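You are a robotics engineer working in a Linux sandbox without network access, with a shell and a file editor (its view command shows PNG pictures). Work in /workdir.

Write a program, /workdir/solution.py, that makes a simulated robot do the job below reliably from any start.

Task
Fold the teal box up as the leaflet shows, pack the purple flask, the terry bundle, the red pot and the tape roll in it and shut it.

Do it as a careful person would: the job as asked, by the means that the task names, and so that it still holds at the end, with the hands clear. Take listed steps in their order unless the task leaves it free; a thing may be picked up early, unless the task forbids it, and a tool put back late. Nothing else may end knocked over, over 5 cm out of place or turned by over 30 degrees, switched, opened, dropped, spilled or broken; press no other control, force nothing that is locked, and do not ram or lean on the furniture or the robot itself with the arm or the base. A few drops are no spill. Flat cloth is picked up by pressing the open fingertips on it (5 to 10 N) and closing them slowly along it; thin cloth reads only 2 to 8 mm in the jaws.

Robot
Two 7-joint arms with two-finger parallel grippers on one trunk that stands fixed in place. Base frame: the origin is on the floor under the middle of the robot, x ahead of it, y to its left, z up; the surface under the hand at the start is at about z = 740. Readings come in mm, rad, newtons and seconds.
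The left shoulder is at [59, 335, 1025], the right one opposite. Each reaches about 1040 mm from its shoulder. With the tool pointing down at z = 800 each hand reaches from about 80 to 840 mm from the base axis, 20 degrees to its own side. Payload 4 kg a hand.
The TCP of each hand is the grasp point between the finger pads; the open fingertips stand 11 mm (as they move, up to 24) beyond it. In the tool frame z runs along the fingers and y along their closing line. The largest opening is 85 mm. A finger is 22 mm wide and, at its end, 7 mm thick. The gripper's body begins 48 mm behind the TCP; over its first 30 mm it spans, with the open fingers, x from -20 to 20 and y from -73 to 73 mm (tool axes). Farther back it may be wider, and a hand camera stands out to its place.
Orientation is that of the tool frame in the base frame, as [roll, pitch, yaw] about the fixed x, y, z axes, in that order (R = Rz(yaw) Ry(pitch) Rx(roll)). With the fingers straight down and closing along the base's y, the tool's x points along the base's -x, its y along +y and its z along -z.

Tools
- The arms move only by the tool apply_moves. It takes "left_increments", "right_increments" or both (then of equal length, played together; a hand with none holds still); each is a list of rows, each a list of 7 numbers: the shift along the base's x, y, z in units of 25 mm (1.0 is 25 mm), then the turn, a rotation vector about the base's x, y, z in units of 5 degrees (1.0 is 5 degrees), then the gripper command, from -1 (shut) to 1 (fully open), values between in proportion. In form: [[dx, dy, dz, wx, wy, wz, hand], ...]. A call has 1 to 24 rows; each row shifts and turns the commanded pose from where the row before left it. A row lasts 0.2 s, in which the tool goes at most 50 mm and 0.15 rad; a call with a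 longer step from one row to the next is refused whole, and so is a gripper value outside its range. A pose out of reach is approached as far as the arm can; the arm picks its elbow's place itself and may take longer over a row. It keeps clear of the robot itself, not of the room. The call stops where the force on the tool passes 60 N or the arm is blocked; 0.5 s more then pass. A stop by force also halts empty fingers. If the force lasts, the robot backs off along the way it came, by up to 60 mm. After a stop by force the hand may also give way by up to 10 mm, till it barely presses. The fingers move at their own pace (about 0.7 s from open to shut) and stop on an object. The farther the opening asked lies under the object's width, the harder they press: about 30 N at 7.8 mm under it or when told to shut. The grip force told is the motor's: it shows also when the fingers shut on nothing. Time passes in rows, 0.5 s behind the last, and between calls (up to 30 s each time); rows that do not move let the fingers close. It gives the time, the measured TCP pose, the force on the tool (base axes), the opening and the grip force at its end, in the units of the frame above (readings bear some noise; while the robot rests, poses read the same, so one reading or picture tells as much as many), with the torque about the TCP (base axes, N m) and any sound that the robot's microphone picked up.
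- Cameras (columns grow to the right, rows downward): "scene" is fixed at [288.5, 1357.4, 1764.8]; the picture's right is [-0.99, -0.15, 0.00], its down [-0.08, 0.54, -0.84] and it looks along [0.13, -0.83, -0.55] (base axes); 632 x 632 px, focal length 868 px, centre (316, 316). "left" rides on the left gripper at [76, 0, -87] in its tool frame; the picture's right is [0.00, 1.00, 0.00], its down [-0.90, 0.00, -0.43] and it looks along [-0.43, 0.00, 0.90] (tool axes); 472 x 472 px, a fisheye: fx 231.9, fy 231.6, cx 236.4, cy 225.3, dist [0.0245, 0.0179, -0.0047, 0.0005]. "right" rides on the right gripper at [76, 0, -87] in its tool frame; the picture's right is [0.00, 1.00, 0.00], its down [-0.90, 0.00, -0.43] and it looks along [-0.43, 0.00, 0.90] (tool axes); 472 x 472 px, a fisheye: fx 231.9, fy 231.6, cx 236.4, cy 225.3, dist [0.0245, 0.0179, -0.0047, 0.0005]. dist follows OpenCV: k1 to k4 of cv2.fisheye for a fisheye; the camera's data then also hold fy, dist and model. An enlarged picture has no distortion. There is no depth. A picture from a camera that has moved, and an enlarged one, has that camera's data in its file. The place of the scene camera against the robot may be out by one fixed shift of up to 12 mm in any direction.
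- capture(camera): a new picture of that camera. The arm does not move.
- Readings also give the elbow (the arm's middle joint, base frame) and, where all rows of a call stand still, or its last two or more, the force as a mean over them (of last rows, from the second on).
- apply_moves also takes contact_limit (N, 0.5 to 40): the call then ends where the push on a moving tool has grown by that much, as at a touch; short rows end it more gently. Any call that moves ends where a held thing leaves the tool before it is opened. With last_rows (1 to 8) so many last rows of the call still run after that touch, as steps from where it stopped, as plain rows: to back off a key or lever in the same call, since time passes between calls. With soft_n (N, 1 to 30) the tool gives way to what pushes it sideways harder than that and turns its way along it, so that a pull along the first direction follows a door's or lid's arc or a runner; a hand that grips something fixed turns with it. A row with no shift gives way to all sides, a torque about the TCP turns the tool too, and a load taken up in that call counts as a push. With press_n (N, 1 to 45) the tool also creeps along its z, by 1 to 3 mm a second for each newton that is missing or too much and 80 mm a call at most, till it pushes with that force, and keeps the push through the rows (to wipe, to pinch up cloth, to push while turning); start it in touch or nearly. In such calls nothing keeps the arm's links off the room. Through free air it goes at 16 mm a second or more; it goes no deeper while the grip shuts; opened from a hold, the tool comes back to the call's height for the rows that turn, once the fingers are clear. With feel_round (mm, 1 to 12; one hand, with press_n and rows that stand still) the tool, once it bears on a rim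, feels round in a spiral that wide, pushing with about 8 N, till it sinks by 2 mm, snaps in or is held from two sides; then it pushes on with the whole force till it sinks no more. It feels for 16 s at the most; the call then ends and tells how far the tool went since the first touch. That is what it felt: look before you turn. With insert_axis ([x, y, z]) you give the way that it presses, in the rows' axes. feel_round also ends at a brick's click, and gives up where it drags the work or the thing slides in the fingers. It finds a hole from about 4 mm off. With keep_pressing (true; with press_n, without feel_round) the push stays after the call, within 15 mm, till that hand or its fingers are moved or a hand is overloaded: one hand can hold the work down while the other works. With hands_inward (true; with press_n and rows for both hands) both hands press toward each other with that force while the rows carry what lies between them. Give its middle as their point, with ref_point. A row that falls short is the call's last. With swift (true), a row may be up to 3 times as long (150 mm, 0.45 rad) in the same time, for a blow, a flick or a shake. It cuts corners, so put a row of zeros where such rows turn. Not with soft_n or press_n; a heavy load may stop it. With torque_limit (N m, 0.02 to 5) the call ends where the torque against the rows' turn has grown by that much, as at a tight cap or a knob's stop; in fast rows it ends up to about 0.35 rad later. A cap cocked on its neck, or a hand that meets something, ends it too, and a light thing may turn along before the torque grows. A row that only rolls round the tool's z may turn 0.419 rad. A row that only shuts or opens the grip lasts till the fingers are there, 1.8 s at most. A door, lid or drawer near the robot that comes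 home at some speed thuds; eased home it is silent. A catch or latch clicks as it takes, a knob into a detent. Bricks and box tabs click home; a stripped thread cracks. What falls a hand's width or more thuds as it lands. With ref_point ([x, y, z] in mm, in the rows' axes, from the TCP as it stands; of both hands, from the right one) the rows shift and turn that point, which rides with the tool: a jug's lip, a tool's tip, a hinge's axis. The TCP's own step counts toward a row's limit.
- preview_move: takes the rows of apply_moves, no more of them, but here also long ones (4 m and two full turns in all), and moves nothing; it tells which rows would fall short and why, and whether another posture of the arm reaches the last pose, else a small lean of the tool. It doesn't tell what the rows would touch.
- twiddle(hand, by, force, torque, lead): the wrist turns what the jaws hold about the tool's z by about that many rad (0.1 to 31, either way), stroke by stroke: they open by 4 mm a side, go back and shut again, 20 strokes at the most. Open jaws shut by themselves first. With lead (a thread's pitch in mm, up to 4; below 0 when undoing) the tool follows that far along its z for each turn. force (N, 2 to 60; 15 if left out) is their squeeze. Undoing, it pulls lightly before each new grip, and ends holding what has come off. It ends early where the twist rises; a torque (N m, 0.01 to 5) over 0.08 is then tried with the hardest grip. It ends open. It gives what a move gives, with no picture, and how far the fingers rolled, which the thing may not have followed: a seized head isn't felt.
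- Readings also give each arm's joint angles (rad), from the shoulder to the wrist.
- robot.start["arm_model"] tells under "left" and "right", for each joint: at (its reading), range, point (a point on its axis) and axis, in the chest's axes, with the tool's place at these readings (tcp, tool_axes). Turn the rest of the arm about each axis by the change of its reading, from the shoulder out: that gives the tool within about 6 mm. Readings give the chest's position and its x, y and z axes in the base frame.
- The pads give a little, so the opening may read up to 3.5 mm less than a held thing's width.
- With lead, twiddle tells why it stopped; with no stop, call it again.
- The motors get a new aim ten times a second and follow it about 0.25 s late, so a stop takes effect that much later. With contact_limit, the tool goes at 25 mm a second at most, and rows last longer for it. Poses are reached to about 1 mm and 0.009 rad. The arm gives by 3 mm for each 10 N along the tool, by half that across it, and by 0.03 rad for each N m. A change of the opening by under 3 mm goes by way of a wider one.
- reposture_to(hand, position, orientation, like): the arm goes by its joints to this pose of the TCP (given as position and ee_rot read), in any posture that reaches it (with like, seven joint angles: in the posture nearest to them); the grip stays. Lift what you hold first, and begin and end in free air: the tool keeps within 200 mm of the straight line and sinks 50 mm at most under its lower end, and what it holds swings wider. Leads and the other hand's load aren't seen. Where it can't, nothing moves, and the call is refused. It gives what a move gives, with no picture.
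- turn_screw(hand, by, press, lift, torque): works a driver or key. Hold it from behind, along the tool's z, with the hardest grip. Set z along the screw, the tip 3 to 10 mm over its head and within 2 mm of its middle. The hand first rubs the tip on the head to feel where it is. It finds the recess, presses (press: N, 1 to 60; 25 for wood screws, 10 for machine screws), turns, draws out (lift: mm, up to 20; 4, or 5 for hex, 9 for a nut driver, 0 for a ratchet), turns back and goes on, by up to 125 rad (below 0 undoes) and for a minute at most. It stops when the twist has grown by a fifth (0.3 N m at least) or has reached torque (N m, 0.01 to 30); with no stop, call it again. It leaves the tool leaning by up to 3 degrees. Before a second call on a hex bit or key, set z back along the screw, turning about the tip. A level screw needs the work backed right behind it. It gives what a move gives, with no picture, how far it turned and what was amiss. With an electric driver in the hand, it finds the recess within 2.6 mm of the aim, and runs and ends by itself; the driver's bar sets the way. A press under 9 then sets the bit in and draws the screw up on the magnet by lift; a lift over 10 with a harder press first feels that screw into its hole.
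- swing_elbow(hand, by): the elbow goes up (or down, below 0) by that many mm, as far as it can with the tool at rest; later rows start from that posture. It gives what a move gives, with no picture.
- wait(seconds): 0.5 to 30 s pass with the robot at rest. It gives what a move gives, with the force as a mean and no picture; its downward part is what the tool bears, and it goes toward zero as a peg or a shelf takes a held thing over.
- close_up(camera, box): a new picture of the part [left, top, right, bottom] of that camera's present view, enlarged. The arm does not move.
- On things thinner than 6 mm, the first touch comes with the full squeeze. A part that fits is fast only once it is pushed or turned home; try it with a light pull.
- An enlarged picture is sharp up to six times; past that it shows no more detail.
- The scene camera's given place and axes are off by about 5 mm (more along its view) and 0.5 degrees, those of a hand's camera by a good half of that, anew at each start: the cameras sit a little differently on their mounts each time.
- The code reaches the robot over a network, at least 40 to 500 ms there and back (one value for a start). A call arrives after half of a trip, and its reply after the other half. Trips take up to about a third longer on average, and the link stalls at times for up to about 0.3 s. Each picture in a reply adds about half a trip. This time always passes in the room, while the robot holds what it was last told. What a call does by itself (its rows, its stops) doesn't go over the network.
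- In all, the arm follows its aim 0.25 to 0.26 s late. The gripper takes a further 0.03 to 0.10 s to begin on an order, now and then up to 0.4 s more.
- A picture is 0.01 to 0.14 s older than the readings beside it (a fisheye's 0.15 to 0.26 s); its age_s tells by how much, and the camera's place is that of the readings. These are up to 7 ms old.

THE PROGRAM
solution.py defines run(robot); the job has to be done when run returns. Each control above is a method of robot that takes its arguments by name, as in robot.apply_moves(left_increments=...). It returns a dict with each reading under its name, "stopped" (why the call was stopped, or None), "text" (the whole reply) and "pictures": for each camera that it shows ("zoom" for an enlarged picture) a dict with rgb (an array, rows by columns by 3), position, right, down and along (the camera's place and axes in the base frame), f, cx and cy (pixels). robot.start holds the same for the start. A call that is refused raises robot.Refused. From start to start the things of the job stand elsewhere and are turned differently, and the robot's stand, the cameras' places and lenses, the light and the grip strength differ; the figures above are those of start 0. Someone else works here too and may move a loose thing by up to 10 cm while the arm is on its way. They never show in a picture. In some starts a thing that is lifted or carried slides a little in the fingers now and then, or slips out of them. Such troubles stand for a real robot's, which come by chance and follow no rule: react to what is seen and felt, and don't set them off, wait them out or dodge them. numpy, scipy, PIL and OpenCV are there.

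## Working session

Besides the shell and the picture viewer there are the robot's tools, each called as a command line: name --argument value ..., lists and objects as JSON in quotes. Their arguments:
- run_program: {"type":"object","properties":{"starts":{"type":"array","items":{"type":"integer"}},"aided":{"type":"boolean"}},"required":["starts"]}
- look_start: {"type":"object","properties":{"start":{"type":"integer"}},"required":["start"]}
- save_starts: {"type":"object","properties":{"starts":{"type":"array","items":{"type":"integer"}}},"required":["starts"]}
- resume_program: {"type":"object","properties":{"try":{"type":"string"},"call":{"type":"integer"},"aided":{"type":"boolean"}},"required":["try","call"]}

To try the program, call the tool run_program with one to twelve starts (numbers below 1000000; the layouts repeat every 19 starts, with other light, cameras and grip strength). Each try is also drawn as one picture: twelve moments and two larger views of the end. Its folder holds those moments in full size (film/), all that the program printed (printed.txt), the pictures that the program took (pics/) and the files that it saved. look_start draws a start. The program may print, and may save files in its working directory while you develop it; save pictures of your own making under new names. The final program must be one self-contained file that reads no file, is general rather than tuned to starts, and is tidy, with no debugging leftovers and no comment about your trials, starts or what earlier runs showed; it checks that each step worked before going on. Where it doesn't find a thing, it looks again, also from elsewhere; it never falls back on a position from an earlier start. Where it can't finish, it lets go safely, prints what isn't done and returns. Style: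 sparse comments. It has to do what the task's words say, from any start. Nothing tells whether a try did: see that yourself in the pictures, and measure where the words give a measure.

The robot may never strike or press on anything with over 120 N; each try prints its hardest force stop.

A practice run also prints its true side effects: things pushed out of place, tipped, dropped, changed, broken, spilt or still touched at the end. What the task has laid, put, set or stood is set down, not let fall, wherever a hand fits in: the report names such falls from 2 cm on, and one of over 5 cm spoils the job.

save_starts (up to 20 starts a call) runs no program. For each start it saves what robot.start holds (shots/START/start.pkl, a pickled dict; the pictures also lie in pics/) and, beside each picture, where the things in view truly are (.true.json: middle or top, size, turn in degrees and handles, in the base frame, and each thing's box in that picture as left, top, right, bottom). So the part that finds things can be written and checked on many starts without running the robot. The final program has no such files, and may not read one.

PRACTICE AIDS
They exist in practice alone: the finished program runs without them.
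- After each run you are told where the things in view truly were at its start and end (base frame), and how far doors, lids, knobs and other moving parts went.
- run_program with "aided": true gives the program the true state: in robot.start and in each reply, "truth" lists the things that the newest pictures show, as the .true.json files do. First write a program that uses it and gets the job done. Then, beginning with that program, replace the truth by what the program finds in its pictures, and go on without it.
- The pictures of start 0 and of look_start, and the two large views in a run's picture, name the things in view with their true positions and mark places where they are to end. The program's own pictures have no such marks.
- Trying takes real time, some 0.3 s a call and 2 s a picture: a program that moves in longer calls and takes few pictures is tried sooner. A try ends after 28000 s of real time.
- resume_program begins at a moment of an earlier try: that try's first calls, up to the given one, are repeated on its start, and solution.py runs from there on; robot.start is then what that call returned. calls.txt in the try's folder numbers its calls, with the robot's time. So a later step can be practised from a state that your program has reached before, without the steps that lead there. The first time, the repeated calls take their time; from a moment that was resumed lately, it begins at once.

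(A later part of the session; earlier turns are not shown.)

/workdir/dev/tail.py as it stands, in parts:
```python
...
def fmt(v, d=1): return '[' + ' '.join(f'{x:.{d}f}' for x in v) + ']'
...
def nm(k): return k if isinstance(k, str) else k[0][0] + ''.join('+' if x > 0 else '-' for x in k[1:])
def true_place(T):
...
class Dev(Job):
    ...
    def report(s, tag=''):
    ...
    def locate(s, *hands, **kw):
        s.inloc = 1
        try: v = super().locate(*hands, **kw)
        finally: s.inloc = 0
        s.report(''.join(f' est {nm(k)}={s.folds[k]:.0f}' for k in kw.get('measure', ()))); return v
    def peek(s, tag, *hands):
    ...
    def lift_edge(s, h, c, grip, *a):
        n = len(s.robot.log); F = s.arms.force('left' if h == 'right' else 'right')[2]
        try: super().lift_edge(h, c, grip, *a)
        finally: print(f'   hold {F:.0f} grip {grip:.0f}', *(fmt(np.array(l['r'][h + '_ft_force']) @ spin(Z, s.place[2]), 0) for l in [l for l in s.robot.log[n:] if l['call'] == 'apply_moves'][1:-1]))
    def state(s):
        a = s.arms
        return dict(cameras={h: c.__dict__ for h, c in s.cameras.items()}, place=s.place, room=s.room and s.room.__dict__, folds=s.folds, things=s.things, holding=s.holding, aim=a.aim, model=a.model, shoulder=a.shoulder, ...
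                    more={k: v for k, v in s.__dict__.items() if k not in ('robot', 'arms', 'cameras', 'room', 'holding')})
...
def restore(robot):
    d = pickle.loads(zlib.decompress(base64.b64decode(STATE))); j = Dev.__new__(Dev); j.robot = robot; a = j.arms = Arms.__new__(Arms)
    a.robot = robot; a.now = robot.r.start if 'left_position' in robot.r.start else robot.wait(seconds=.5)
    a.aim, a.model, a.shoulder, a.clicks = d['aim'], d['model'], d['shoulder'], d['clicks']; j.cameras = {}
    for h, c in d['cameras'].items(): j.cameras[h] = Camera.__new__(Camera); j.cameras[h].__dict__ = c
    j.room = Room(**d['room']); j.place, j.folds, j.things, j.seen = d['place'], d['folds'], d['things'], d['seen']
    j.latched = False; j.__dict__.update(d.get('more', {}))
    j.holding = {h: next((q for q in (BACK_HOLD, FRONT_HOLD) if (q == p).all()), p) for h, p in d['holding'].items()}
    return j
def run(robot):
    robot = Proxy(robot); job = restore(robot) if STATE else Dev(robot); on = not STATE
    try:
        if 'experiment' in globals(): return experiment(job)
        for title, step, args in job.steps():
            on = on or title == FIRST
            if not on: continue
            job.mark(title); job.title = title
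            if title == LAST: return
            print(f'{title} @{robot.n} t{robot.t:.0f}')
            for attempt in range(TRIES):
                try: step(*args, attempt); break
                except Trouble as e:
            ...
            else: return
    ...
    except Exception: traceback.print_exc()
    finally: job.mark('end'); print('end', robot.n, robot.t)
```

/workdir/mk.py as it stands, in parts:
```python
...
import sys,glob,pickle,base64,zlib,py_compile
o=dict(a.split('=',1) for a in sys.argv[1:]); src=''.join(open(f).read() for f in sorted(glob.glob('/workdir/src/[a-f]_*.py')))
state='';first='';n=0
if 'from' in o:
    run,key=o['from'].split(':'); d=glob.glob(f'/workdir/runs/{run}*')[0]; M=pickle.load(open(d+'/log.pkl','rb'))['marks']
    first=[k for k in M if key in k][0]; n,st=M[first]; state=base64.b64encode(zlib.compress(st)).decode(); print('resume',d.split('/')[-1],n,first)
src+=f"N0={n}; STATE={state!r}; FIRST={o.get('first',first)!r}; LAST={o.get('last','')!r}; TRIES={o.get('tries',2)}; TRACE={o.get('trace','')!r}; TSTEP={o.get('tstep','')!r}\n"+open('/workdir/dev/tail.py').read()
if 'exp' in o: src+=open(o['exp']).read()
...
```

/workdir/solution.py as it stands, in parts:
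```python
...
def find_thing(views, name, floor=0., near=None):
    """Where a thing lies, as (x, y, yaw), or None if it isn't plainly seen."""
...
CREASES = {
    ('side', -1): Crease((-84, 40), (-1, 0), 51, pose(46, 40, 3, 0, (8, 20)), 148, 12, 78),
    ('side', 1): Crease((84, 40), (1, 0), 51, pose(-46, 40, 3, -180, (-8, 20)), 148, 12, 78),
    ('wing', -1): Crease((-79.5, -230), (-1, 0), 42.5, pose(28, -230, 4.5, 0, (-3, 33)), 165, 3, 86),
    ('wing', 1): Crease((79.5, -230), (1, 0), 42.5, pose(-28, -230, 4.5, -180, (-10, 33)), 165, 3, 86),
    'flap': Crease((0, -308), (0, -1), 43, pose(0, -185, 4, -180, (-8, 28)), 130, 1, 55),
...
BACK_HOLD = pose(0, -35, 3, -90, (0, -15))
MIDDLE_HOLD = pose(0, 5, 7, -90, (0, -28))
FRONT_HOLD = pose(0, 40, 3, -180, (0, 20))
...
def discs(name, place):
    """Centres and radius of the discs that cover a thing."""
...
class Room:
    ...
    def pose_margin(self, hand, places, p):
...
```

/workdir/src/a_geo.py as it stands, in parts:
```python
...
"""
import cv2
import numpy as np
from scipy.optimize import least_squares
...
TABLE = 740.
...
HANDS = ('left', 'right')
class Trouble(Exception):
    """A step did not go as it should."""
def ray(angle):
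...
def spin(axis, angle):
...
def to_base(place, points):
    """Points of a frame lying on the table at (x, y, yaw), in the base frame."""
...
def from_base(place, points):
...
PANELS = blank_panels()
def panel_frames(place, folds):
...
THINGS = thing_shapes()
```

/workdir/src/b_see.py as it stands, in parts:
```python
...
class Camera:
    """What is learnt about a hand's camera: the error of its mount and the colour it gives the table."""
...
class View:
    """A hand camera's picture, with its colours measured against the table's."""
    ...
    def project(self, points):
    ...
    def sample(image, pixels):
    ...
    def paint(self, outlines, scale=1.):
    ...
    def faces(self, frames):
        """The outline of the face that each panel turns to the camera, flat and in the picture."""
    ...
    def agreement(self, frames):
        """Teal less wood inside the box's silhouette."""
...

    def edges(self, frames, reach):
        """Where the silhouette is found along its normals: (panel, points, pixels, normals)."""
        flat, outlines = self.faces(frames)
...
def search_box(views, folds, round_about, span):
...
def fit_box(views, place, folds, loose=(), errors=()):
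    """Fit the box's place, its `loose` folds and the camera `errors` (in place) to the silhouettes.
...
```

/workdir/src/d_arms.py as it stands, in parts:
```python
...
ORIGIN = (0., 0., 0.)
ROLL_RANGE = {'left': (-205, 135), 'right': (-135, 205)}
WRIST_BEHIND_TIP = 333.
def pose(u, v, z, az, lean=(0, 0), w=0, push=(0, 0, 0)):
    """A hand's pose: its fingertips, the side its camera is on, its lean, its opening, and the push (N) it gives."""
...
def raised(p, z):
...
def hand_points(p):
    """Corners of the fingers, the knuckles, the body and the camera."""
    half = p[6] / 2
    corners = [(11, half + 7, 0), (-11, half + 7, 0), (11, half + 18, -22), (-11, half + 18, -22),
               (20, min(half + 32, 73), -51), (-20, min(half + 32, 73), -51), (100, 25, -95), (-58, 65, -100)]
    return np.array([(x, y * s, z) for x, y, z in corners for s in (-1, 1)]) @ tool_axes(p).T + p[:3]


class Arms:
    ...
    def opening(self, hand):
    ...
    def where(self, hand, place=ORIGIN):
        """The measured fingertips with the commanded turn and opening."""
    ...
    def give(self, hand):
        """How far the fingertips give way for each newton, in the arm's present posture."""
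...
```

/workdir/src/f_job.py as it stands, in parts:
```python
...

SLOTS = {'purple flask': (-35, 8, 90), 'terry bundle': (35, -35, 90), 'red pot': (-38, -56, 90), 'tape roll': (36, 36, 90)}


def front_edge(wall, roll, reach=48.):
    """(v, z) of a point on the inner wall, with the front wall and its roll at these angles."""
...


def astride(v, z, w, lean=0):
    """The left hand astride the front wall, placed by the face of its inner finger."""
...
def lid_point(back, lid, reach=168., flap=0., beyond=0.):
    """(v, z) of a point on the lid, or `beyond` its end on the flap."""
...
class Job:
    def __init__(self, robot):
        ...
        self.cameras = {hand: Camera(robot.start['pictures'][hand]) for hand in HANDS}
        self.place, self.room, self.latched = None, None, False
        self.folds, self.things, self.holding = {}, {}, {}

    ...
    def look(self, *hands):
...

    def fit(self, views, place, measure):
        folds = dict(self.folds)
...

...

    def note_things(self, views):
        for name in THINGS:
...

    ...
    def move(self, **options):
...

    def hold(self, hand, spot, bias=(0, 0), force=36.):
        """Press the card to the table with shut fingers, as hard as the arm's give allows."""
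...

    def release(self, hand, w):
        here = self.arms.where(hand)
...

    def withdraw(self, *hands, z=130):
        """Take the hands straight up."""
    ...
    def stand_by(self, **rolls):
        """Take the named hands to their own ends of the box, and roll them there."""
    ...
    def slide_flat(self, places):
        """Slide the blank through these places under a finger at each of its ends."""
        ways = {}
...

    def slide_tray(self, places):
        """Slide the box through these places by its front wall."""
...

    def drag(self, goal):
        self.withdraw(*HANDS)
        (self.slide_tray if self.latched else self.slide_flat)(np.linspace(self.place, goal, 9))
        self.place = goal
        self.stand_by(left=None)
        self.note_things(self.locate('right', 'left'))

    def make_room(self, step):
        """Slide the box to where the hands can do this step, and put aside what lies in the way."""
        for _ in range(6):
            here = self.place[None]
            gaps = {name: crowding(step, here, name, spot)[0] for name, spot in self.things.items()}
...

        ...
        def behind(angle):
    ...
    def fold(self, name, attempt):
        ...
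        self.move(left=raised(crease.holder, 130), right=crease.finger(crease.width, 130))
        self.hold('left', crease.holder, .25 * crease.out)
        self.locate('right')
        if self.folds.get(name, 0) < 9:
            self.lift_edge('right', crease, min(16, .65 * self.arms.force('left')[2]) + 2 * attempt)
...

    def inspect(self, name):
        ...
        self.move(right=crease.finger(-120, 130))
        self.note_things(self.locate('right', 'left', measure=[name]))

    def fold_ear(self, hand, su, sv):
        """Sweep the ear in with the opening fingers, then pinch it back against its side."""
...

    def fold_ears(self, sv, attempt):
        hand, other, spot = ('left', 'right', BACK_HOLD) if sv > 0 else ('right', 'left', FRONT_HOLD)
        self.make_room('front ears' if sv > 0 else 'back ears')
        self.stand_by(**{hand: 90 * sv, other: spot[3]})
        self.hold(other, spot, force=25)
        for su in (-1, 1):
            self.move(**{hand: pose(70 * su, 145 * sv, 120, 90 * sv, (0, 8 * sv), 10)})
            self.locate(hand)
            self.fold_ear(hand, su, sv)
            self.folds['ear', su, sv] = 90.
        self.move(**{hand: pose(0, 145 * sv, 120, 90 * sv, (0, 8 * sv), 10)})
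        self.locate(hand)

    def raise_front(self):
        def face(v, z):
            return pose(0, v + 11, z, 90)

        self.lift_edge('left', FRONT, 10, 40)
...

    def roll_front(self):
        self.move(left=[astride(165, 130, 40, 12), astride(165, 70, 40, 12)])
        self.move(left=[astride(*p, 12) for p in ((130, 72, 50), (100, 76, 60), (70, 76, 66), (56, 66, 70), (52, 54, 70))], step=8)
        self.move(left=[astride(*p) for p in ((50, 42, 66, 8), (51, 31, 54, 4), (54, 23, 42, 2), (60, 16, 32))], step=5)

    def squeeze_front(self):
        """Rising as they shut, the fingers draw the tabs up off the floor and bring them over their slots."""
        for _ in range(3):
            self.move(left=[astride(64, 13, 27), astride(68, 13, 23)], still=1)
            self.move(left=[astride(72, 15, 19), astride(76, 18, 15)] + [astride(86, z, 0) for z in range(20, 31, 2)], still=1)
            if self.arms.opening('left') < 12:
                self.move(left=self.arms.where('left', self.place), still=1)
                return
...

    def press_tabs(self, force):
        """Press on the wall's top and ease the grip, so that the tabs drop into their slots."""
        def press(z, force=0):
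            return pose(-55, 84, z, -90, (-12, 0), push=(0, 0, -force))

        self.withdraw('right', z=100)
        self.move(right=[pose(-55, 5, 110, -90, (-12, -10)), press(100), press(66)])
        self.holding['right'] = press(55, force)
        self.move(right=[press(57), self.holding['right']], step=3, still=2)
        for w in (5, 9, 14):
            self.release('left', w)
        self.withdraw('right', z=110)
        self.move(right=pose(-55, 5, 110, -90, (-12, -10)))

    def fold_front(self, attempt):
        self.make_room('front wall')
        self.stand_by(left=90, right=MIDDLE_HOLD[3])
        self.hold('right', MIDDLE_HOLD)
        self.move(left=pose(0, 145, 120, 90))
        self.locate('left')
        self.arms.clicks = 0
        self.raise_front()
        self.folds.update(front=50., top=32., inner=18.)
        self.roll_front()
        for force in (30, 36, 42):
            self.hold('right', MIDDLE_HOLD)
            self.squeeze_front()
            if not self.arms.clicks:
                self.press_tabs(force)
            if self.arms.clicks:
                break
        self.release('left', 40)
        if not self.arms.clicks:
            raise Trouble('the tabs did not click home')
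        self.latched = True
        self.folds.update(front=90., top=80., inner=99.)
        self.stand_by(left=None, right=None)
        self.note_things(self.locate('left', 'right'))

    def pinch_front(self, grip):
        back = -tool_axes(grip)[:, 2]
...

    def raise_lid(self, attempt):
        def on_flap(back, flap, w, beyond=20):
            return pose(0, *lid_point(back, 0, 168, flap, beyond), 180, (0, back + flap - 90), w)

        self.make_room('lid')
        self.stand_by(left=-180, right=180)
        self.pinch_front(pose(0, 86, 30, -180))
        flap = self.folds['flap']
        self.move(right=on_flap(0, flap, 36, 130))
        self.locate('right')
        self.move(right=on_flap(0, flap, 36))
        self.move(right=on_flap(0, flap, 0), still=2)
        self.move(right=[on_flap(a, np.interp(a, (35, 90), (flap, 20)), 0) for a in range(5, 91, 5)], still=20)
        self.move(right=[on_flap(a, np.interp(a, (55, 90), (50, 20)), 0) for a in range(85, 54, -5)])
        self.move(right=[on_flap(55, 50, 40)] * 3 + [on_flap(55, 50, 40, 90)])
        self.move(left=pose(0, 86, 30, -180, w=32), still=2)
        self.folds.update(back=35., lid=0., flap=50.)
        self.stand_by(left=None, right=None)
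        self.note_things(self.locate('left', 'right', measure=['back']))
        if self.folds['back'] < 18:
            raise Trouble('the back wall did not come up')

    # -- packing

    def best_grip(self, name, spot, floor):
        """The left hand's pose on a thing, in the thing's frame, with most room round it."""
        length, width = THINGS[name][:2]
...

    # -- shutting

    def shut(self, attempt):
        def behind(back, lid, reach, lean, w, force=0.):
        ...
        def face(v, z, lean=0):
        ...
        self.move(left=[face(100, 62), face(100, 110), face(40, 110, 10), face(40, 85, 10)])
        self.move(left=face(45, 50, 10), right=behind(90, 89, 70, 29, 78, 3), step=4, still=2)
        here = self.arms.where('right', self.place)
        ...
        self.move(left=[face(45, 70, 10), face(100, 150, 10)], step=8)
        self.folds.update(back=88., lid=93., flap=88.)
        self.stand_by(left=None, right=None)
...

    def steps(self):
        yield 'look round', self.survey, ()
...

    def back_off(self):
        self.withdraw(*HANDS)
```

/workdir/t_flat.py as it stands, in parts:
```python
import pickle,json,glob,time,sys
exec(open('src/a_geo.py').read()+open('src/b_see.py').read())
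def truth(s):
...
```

View /workdir/pics/m.png

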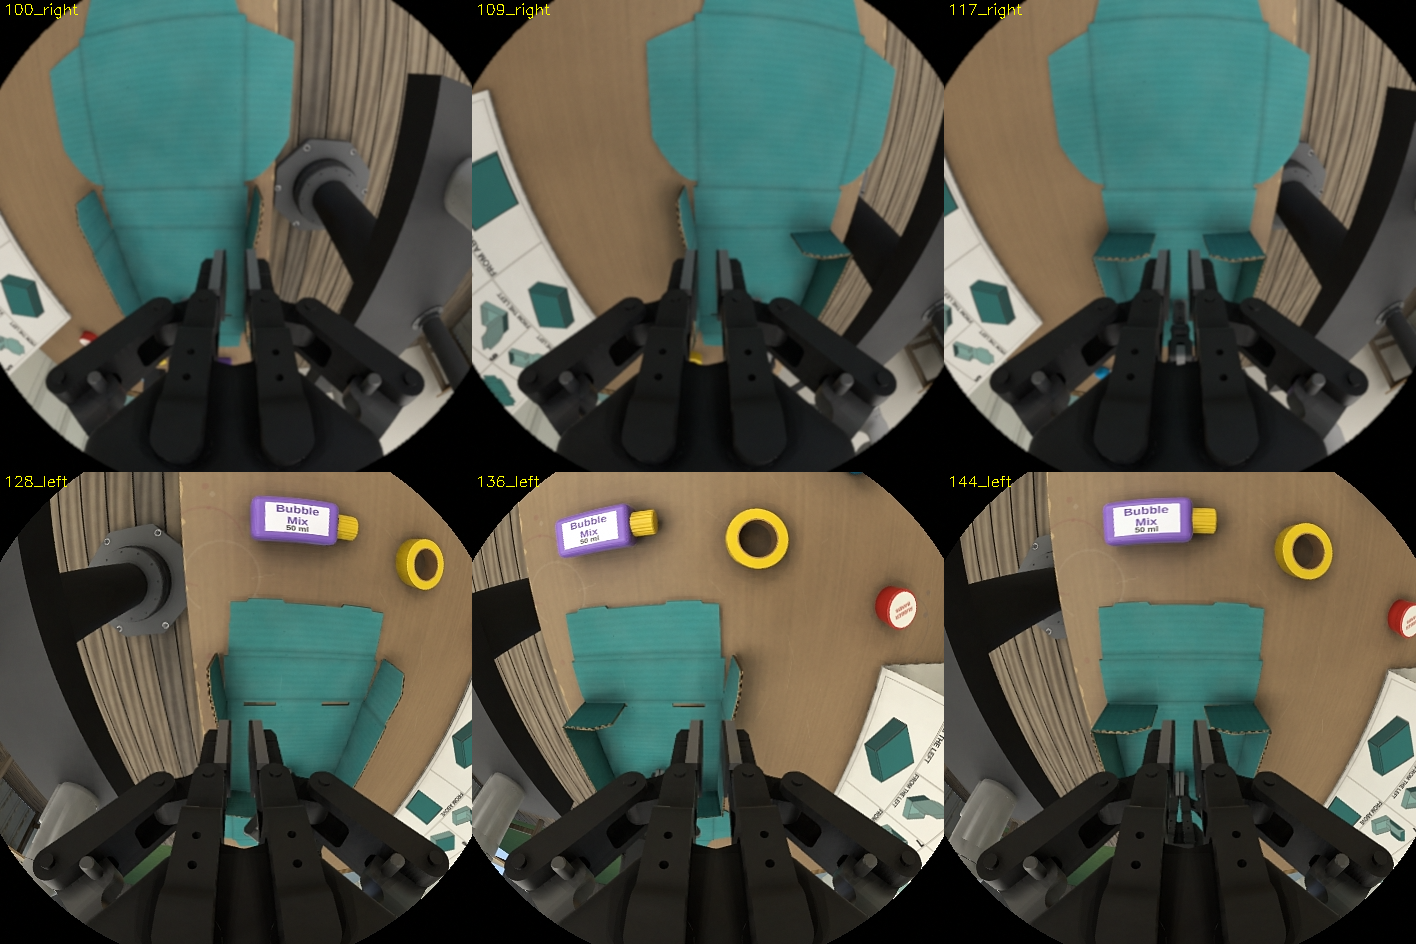

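```bash
cd /workdir && cat > replay.py <<'E'
import pickle,json,glob,os,sys,time
exec(''.join(open(f).read() for f in sorted(glob.glob('/workdir/src/[a-f]_*.py'))))
def load(run):
    d=glob.glob(f'/workdir/runs/{run}*')[0]; P=pickle.load(open(d+'/log.pkl','rb')); st=pickle.loads(P['marks']['end'][1]); cams={}
    for h,c in st['cameras'].items(): cams[h]=Camera.__new__(Camera); cams[h].__dict__=c
    caps=[l for l in P['log'] if l['call']=='capture']; fs=[f for f in sorted(glob.glob(d+'/pics/*.png')) if not os.path.basename(f).startswith('000')]
    fs=fs[-len(caps):]
    for l,f in zip(caps,fs):
        assert l['cam'] in f,(l['cam'],f)
        def view(f=f,l=l):
            p={k:(np.array(v) if isinstance(v,list) else v) for k,v in json.load(open(f[:-4]+'.json')).items()}; p['rgb']=cv2.imread(f)[...,::-1].copy(); return View(cams[l['cam']],p)
        l['view']=view; l['file']=f
    return caps
def overlay(v,frames,k=2):
    im=cv2.resize(v.picture['rgb'][...,::-1].copy(),None,fx=k,fy=k,interpolation=cv2.INTER_CUBIC)
    for o in v.faces(frames)[1]: cv2.polylines(im,[np.int32(((o+.5)*k-.5)*16)],True,(0,255,255),1,cv2.LINE_AA,4)
    for f in v.edges(frames,3):
        for p in f[2]: cv2.circle(im,tuple(np.int32(((p+.5)*k-.5)*16)),24,(0,0,255),-1,cv2.LINE_AA,4)
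    return im
E
python3 - <<'E'
s=open('/workdir/src/b_see.py').read()
s=s.replace('''    def edges(self, frames, reach):''','''    def rim(self, points):
        """How plainly a brown cut edge runs through these points, with teal on both sides of it."""
        line = self.project(points)
        run = line[-1] - line[0]
        across = line[:, None] + np.arange(-8, 9)[:, None] * run[::-1] * (1, -1) / np.linalg.norm(run)
        red = self.sample(self.red, across).mean(0)
        return red[7:10].max() - max(red[:4].mean(), red[-4:].mean())

    def edges(self, frames, reach):''')
s+='''

def ear_angle(view, place, folds, su, sv):
    """The angle of an ear that stands over the blank, or 0 if its rim isn't seen there."""
    def plainness(angle):
        turn, shift = panel_frames(place, {**folds, ('ear', su, sv): angle})['ear', su, sv]
        return view.rim(np.linspace((133.2 * su, 102 * sv, 1.5), (133.2 * su, 126 * sv, 1.5), 24) @ turn.T + shift)

    angle = max(range(30, 140, 4), key=plainness)
    return angle, plainness(angle)
'''
open('/workdir/src/b_see.py','w').write(s)
E
cat > t6.py <<'E'
exec(open('replay.py').read())
for run in sys.argv[1:]:
  for l in load(run):
    s=l.get('state')
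    if s and 'ears' in s['step']:
        sv=-1 if 'back' in s['step'] else 1; v=l['view']()
        print(run,l['n'],[(su,*np.round(ear_angle(v,s['place'],s['folds'],su,sv),2),l['truth'].get(f"{'left' if su>0 else 'right'} {'front' if sv>0 else 'back'} ear",{}).get('now')) for su in (-1,1)])
E
python3 t6.py 031 033 | sed 's/np.float64//g'
```

```text
031 96 [(-1, (30.0), (0.03), -9.8), (1, (58.0), (0.03), None)]
031 103 [(-1, (90.0), (0.84), 88.5), (1, (98.0), (0.02), -1.0)]
031 110 [(-1, (94.0), (0.59), 88.4), (1, (90.0), (0.5), 87.7)]
031 119 [(-1, (38.0), (0.1), -9.9), (1, (46.0), (0.04), -1.0)]
031 126 [(-1, (94.0), (0.75), 87.0), (1, (42.0), (0.04), -1.0)]
031 133 [(-1, (90.0), (0.56), 87.0), (1, (90.0), (0.54), 87.6)]
033 80 [(-1, (30.0), (0.01), -8.3), (1, (58.0), (0.01), None)]
033 87 [(-1, (94.0), (0.7), 88.4), (1, (98.0), (0.02), -8.9)]
033 94 [(-1, (90.0), (0.56), 88.4), (1, (90.0), (0.5), 87.8)]
033 103 [(-1, (38.0), (0.06), -8.2), (1, (46.0), (0.04), -8.9)]
033 110 [(-1, (90.0), (0.68), 86.1), (1, (38.0), (0.05), -8.8)]
033 117 [(-1, (90.0), (0.57), 86.1), (1, (90.0), (0.52), 87.4)]
```

```bash
cd /workdir && python3 - <<'E'
s=open('src/b_see.py').read()
s=s.replace("    return angle, plainness(angle)\n","    return float(angle) if plainness(angle) > .25 else 0.\n")
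open('src/b_see.py','w').write(s)

s=open('src/f_job.py').read()
def between(a,b,new):
    global s
    i=s.index(a); j=s.index(b,i) if b else len(s); s=s[:i]+new+s[j:]
between("SLOTS = {","def front_edge",'''SLOTS = {'purple flask': (-34, 16, 90), 'terry bundle': (34, -39, 90), 'red pot': (-24, -56, 90), 'tape roll': (27, 40, 90)}
FRONT_FLAT, FRONT_RAISED, FRONT_ROLLED, FRONT_LATCHED = (dict(front=front, top=top, inner=inner) for front, top, inner in (
    (4., 2., 0.), (48., 33., 17.), (51., 52., 60.), (90., 86., 94.)))
LID_SHAPES = [dict(back=back, lid=lid) for back in (30., 45., 60., 75.) for lid in (0., 15., 30., 45., 60.)] + [
    dict(back=88., lid=lid, flap=flap) for lid, flap in ((55., 60.), (65., 60.), (72., 45.), (75., 85.), (82., 85.), (91., 87.))]


def any_angle(name):
    return [{name: angle} for angle in np.arange(0., 121, 6)]


''')
between("    def fit(self, views","    def note_things",'''    def fit(self, views, place, shapes):
        shape = max(shapes, key=lambda shape: sum(view.agreement(panel_frames(place, {**self.folds, **shape})) for view in views))
        folds = {**self.folds, **shape}
        place, folds, spread, count = fit_box(views, place, folds, [name for name in (*CREASES, 'back', 'lid') if name in folds])
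        frames = panel_frames(place, folds)
        inside = np.concatenate([view.votes[view.paint(view.faces(frames)[1], .5) > 0] for view in views])
        if count < 30 or (spread > (1.2, 1.2, .6)).any() or (inside < -.9).sum() > .04 * (inside > .9).sum():
            return False
        self.place = place
        self.folds.update({name: folds[name] for name in shape})
        return True

    def locate(self, *hands, shapes=({},)):
        """Find the box afresh, and which of these sets of folds it shows."""
        views = self.look(*hands)
        if not self.fit(views, self.place, shapes):
            views += self.look(*(hand for hand in HANDS if hand not in hands))
            if not any(self.fit(views, search_box(views, self.folds, self.place, span), shapes)
                       for span in ((20, 20, 8), (100, 100, 30))):
                raise Trouble('the box is not in plain view')
        return views

    def confirm(self, hand, shapes=({},)):
        """Look at the box while the other hand holds it."""
        before = self.place
        view = self.locate(hand, shapes=shapes)[0]
        if (abs(self.place - before) > (9, 9, 4)).any():
            raise Trouble('the box has moved')
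        return view

''')
between("    def hold(self","    def release",'''    def bearable(self, hand, push):
        """The push, cut down to what the arm's give allows."""
        return push * min(1, 26 / np.linalg.norm(self.arms.give(hand) @ spin(Z, self.place[2]) @ push))

    def hold(self, hand, spot, bias=(0, 0), force=36.):
        """Press the card to the table with shut fingers."""
        if self.holding.get(hand) is spot:
            return
        self.move(**{hand: [raised(spot, 110), raised(spot, spot[2] + 5)]})
        self.holding[hand] = spot
        self.move(**{hand: [spot, np.r_[spot[:7], self.bearable(hand, force * np.r_[bias, -1])]]}, step=5, still=2)
        if self.arms.force(hand)[2] < 10:
            raise Trouble('the holding fingers do not press on the card')

''')
between("    def drag(self","    def make_room",'''    def drag(self, goal):
        self.withdraw(*HANDS)
        if self.latched:
            self.slide_tray(np.linspace(self.place, goal, 9))
        else:
            self.slide_flat(np.linspace(self.place, goal + .17 * (goal - self.place), 9))
        self.place = goal
        self.stand_by(left=None)
        self.note_things(self.locate('right', 'left'))

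''')
s=s.replace('''"""Slide the blank through these places under a finger at each of its ends."""''','''"""Slide the blank under a finger at each of its ends; it lags them a little."""''')
s=s.replace('''        self.hold('left', crease.holder, .25 * crease.out)
        self.locate('right')
''','''        self.hold('left', crease.holder, .25 * crease.out)
        self.confirm('right')
''')
s=s.replace("self.locate('right', 'left', measure=[name])","self.locate('right', 'left', shapes=any_angle(name))")
between("    def fold_ears(self","    def raise_front",'''    def fold_ears(self, sv, attempt):
        hand, other, spot = ('left', 'right', BACK_HOLD) if sv > 0 else ('right', 'left', FRONT_HOLD)
        self.make_room('front ears' if sv > 0 else 'back ears')
        self.stand_by(**{hand: 90 * sv, other: spot[3]})
        self.hold(other, spot, force=25)
        for su in (-1, 1):
            for tried in range(3):
                self.move(**{hand: pose(45 * su, 125 * sv, 120, 90 * sv, (0, 8 * sv), 30)})
                self.folds['ear', su, sv] = ear_angle(self.confirm(hand), self.place, self.folds, su, sv)
                if self.folds['ear', su, sv] > 76:
                    break
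                if tried == 2:
                    raise Trouble('an ear does not stay folded')
                self.fold_ear(hand, su, sv)
                self.folds['ear', su, sv] = 88.

''')
between("    def roll_front(self","    def squeeze_front",'''    def roll_front(self):
        if self.folds['inner'] < 40:
            self.move(left=[astride(165, 130, 40, 12), astride(165, 70, 40, 12)])
            way = [astride(*p, 12) for p in ((130, 72, 50), (100, 76, 60), (70, 76, 66), (56, 66, 70), (52, 54, 70))]
        else:
            self.move(left=[astride(85, 130, 70, 25), astride(85, 66, 70, 25)])
            way = [astride(58, 66, 64, 25), astride(50, 60, 50, 25), astride(50, 52, 50, 16)]
        self.folds.update(FRONT_ROLLED)
        self.move(left=way, step=8)
        self.move(left=[astride(*p) for p in ((50, 42, 60, 8), (51, 31, 52, 4), (54, 23, 42, 2), (60, 16, 32))], step=5)

''')
between("    def press_tabs(self","    def pinch_front",'''    def press_tabs(self, force):
        """Press on the wall's top and ease the grip, so that the tabs drop into their slots."""
        spot, aside_wall = pose(-55, 84, 57, -90, (-12, 0)), pose(-55, 5, 110, -90, (-12, -10))
        self.withdraw('right', z=100)
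        self.move(right=[aside_wall, raised(spot, 100)])
        self.hold('right', spot, force=force)
        for w in (5, 9, 14):
            if not self.arms.clicks:
                self.release('left', w)
        self.withdraw('right', z=110)
        self.move(right=aside_wall)

    def fold_front(self, attempt):
        shapes = (FRONT_FLAT, FRONT_RAISED, FRONT_ROLLED)
        if not self.arms.clicks:
            if not attempt:
                self.make_room('front wall')
            self.stand_by(left=90, right=MIDDLE_HOLD[3])
            self.hold('right', MIDDLE_HOLD)
            self.move(left=pose(0, 160, 130, 90))
            self.confirm('left', shapes)
            if self.folds['front'] < 20:
                self.raise_front()
                self.confirm('left', shapes)
            if self.folds['front'] < 20:
                raise Trouble('it did not come up')
            self.roll_front()
            for force in (32, 38, 44):
                self.hold('right', MIDDLE_HOLD)
                self.squeeze_front()
                if not self.arms.clicks:
                    self.press_tabs(force)
                if self.arms.clicks:
                    break
            self.release('left', 40)
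        self.stand_by(left=None, right=None)
        self.note_things(self.locate('left', 'right', shapes=(FRONT_ROLLED, FRONT_LATCHED)))
        if self.folds['front'] < 80:
            self.arms.clicks = 0
            raise Trouble('the tabs did not stay in their slots')

''')
s=s.replace("self.place, self.room, self.latched = None, None, False","self.place, self.room, self.carrying = None, None, False")
s=s.replace("        if self.latched:\n","        if self.folds.get('front', 0) > 80:\n")
between("    def raise_lid(self","    # -- packing",'''    def raise_lid(self, attempt):
        def on_flap(back, flap, w, beyond=20):
            return pose(0, *lid_point(back, 0, 168, flap, beyond), 180, (0, back + flap - 90), w)

        if not attempt:
            self.make_room('lid')
        self.stand_by(left=-180, right=180)
        self.pinch_front(pose(0, 86, 30, -180))
        back, flap = self.folds.get('back', 0), self.folds['flap']
        self.move(right=on_flap(back, flap, 36, 130))
        self.confirm('right')
        self.move(right=on_flap(back, flap, 36))
        self.move(right=on_flap(back, flap, 0), still=2)
        if self.arms.opening('right') < 1.5:
            raise Trouble('the flap is not between the fingers')
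        self.move(right=[on_flap(a, np.interp(a, (35, 90), (flap, 20)), 0) for a in np.linspace(back, 90, 19)], still=20)
        self.move(right=[on_flap(a, np.interp(a, (55, 90), (50, 20)), 0) for a in range(85, 54, -5)])
        self.move(right=[on_flap(55, 50, 40)] * 3 + [on_flap(55, 50, 40, 90)])
        self.release('left', 32)
        self.folds.update(back=32., lid=0., flap=50.)
        self.stand_by(left=None, right=None)
        self.note_things(self.locate('left', 'right', shapes=any_angle('back')))
        if self.folds['back'] < 18:
            raise Trouble('it sank back')

''')
between("    def best_grip(self","    # -- shutting",'''    def floor_at(self, spot):
        return 3. * (abs(from_base(self.place, (*spot[:2], 0))[:2]) < 84).all()

    def best_grip(self, name, spot):
        """The left hand's pose on a thing, in the thing's frame, with most room round it."""
        length, width = THINGS[name][:2]
        others = [discs(other, place) for other, place in self.things.items() if other != name]
        frames = panel_frames(self.place, self.folds)
        card = np.vstack([panel[3] @ frames[n][0].T + frames[n][1] for n, panel in PANELS.items()])
        card = card[card[:, 2] > TABLE + 12]
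        options = []
        for az in np.arange(-360, 361, 180 if length > width else 20) - np.round(spot[2] / 180) * 180:
            if not ROLL_RANGE[0] <= az + spot[2] <= ROLL_RANGE[1]:
                continue
            for tilt, cant, slack in product((0, -10, 10, -20, 20), (0, -8, 8), (24, 12)):
                z = self.floor_at(spot) + 4 + .19 * abs(tilt) + .5 * abs(cant)
                grip = pose(0, 0, z, az, tilt * ray(az) + cant * ray(az + 90), width + slack)
                points = to_base(spot, hand_points(grip))
                gaps = [np.linalg.norm(points[:8, None, :2] - centres, axis=2).min() - radius for centres, radius in others]
                gaps += [np.linalg.norm(points[:12, None] - card, axis=2).min(initial=99) - 8]
                margin = self.room.pose_margin('left', np.array([spot]), grip)[0]
                awkward = .25 * abs(tilt) + .8 * abs(cant) + .01 * abs(az + spot[2] + 150) - .4 * slack
                options.append((3 * min(margin, 5) + min(gaps + [12]) - awkward, grip))
        return max(options, key=lambda option: option[0])[1]

    def spot_thing(self, name):
        """Look for a thing from where the left hand is, then from several places over the table."""
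        x, y = self.things.get(name, (480, 200))[:2]
        for station in (None, (min(x, 620), y, 190, -180), (*self.place[:2], 200, -180), (450, 230, 260, -180),
                        (520, 200, 230, -90), (430, 400, 260, -180), (430, -100, 280, -180)):
            if station:
                self.withdraw('left')
                self.arms.move(ORIGIN, left=pose(*station))
            views = self.look('left')
            self.note_things(views)
            spot = find_thing(views, name)
            if spot is not None:
                return find_thing(views, name, self.floor_at(spot), spot) if self.floor_at(spot) else spot
        raise Trouble(f'the {name} is nowhere to be seen')

    def carry(self, name, spot, way, **options):
        touched = self.arms.move(spot, left=way, **options)
        if self.arms.opening('left') < self.arms.aim['left'][6] + 2.5:
            self.carrying = False
            del self.things[name]
            raise Trouble(f'the {name} has slipped out of the fingers')
        return touched

    def pick(self, name):
        """Lift a thing with the left hand; returns the hand's pose on it, in the thing's frame."""
        length, width, height, _ = THINGS[name]
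        self.withdraw('left')
        spot = self.things[name] if name in self.things else self.spot_thing(name)
        for _ in range(4):
            grip = self.best_grip(name, spot)
            self.arms.move(spot, left=[raised(grip, 120), raised(grip, 75)])
            old, spot = spot, self.spot_thing(name)
            symmetry = 1e-3 if length == width else 180 if name == 'terry bundle' else 360
            spot[2] += np.round((old[2] - spot[2]) / symmetry) * symmetry
            if np.hypot(*(spot - old)[:2]) < 15 and abs(spot[2] - old[2]) < 20 and self.arms.where('left')[2] < 90:
                break
        else:
            raise Trouble(f'the {name} keeps moving')
        self.arms.move(spot, left=raised(grip, 58 if self.floor_at(spot) else height + 12))
        if self.arms.move(spot, left=grip, touch=6):
            raise Trouble(f'the fingers met something beside the {name}')
        grip[6] = width - 16
        self.arms.move(spot, left=grip, still=3)
        if self.arms.opening('left') < grip[6] + 2.5:
            raise Trouble(f'the {name} is not between the fingers')
        self.carrying = True
        self.carry(name, spot, raised(grip, grip[2] + CARRY), step=16)
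        return grip

    def set_down(self, name, grip, spot):
        z = 4 + .19 * np.hypot(*grip[4:6]) + self.floor_at(spot)
        self.carry(name, spot, raised(grip, grip[2] + CARRY), step=20)
        self.carry(name, spot, raised(grip, z + 52), step=16)
        self.carry(name, spot, raised(grip, z - 8), touch=4)
        self.let_go()
        self.things[name] = np.array(spot, float)

    def let_go(self):
        self.release('left', self.arms.opening('left') + 9)
        self.carrying = False
        self.arms.move(ORIGIN, left=raised(self.arms.where('left'), 110), step=16)

    def put_aside(self, name):
        self.stand_by(right=None)
        grip = self.pick(name)
        spots = np.stack(np.meshgrid(np.arange(self.room.edge + 90, 640, 15), np.arange(200., 341, 14)), -1).reshape(-1, 2)
        gaps = [np.linalg.norm(spots - place[:2], axis=1) for other, place in self.things.items() if other != name]
        merit = np.min(gaps + [np.full(len(spots), 125.)], axis=0) - .05 * np.linalg.norm(spots - (450, 270), axis=1)
        self.set_down(name, grip, (*spots[merit.argmax()], self.arms.where('left')[3] - grip[3]))

    def look_inside(self):
        """The packed things that do not lie in their places."""
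        self.withdraw('left')
        self.move(left=pose(0, 30, 150, np.clip(self.arms.where('left', self.place)[3], -180, 90), w=70))
        views = self.locate('left')
        self.note_things(views)
        astray = []
        for name, slot in SLOTS.items():
            spot = to_base(self.place, (*slot[:2], 0))
            found = find_thing(views, name, 3, spot)
            if found is None or np.hypot(*(found - spot)[:2]) > 11:
                astray.append(name)
        return astray

    def pack(self, name, attempt):
        self.stand_by(right=None)
        if attempt and name not in self.look_inside():
            return
        grip = self.pick(name)
        u, v, yaw = SLOTS[name]
        if name == 'purple flask':
            az = (yaw + grip[3] + 180) % 360 - 180
        else:
            az = 90 if grip[4:6] @ ray(grip[3]) * v < 0 else -90
        self.set_down(name, grip, (*to_base(self.place, (u, v, 0))[:2], self.place[2] + az - grip[3]))
        if name in self.look_inside():
            raise Trouble(f'the {name} is not in its place')

''')
s=s.replace("FRONT_FLAT, FRONT_RAISED, FRONT_ROLLED, FRONT_LATCHED =","CARRY = 72.\nFRONT_FLAT, FRONT_RAISED, FRONT_ROLLED, FRONT_LATCHED =")
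s=s.replace('''        self.locate('left', 'right')
        grip = pose(-50, 86, 38, -180, (-43, 0))''','''        if self.inspect_lid():
            return
        grip = pose(-50, 86, 38, -180, (-43, 0))''')
s=s.replace("left=face(45, 50, 10), right=behind(90, 89,","left=face(45, 52, 10), right=behind(90, 88,")
between("        self.folds.update(back=88., lid=93., flap=88.)","    def steps",'''        self.folds.update(LID_SHAPES[-1])
        self.stand_by(right=None)
        if not self.inspect_lid():
            raise Trouble('it has sprung open')

    def inspect_lid(self):
        """Tells whether the lid is shut."""
        self.move(left=[pose(-40, 200, 170, -180), pose(-70, 110, 170, -180)])
        self.locate('left', 'right', shapes=LID_SHAPES)
        return self.folds['back'] + self.folds['lid'] > 174

''')
between("    def back_off(self",None,'''    def back_off(self):
        """Set down what is carried, let go of the card and take the hands up."""
        if self.carrying:
            self.arms.move(ORIGIN, left=raised(self.arms.where('left'), 0), touch=4)
            self.let_go()
        for hand in HANDS:
            if self.arms.opening(hand) > 1.5 and hand not in self.holding:
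                self.release(hand, min(self.arms.opening(hand) + 14, 85))
        self.withdraw(*HANDS)
''')
s=s.replace("self.carry(","self.bear(").replace("def carry(self","def bear(self")
open('src/f_job.py','w').write(s)
s=open('src/d_arms.py').read()
s=s.replace("ROLL_RANGE = {'left': (-205, 135), 'right': (-135, 205)}","ROLL_RANGE = (-205, 135)")
s=s.replace("(11, half + 18, -22), (-11, half + 18, -22),\n               (20, min(half + 32, 73), -51), (-20, min(half + 32, 73), -51)","(11, half + 14, -24), (-11, half + 14, -24),\n               (20, min(half + 26, 73), -51), (-20, min(half + 26, 73), -51)")
open('src/d_arms.py','w').write(s)
s=open('src/a_geo.py').read()
s=s.replace('import cv2\n','from itertools import product\n\nimport cv2\n')
open('src/a_geo.py','w').write(s)
open('src/g_run.py','w').write('''

def persevere(job, title, step, args):
    for attempt in range(5):
        try:
            step(*args, attempt)
            return True
        except Trouble as trouble:
            print(f'Trouble with "{title}": {trouble}')
        for _ in range(2):
            try:
                job.back_off()
                break
            except Trouble as trouble:
                print(f'Trouble in backing off: {trouble}')
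    return False


def run(robot):
    job = Job(robot)
    steps = list(job.steps())
    for done, step in enumerate(steps):
        if not persevere(job, *step):
            print('Not done:', ', '.join(title for title, _, _ in steps[done:]))
            return
    print('The box is folded, packed and shut.')
''')
t=open('dev/tail.py').read()
t=t.replace('''s.report(''.join(f' est {nm(k)}={s.folds[k]:.0f}' for k in kw.get('measure', ())))''','''s.report(''.join(f' est {nm(k)}={s.folds[k]:.0f}' for k in kw.get('shapes', [{}])[0] if k not in ('top', 'inner')))''')
t=t.replace("j.latched = False; ","j.carrying = False; ")
t=t.replace("    def state(s):",'''    def look_inside(s):
        r = super().look_inside(); T = s.robot.new; p = true_place(T)
        if p is not None: print('   in', *(n[:5] + fmt(from_base(p, T[n]['centre']), 0) for n in SLOTS if n in T and abs(from_base(p, T[n]['centre'])[:2]).max() < 85), 'astray', len(r))
        return r
    def put_aside(s, name): print('   aside', name); super().put_aside(name)
    def state(s):''')
t=t.replace("finally: print(f'   hold","finally:\n          if len(s.robot.log) > n + 5: print(f'   hold")
t=t.replace("            print(f'{title} @{robot.n} t{robot.t:.0f}')","            print(f'{title.replace(\"fold the \", \"\")} @{robot.n}', end='')")
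open('dev/tail.py','w').write(t)
E
python3 mk.py tries=3 && python3 -m pyflakes solution.py 2>/dev/null | head
```

```text
(no output)
```

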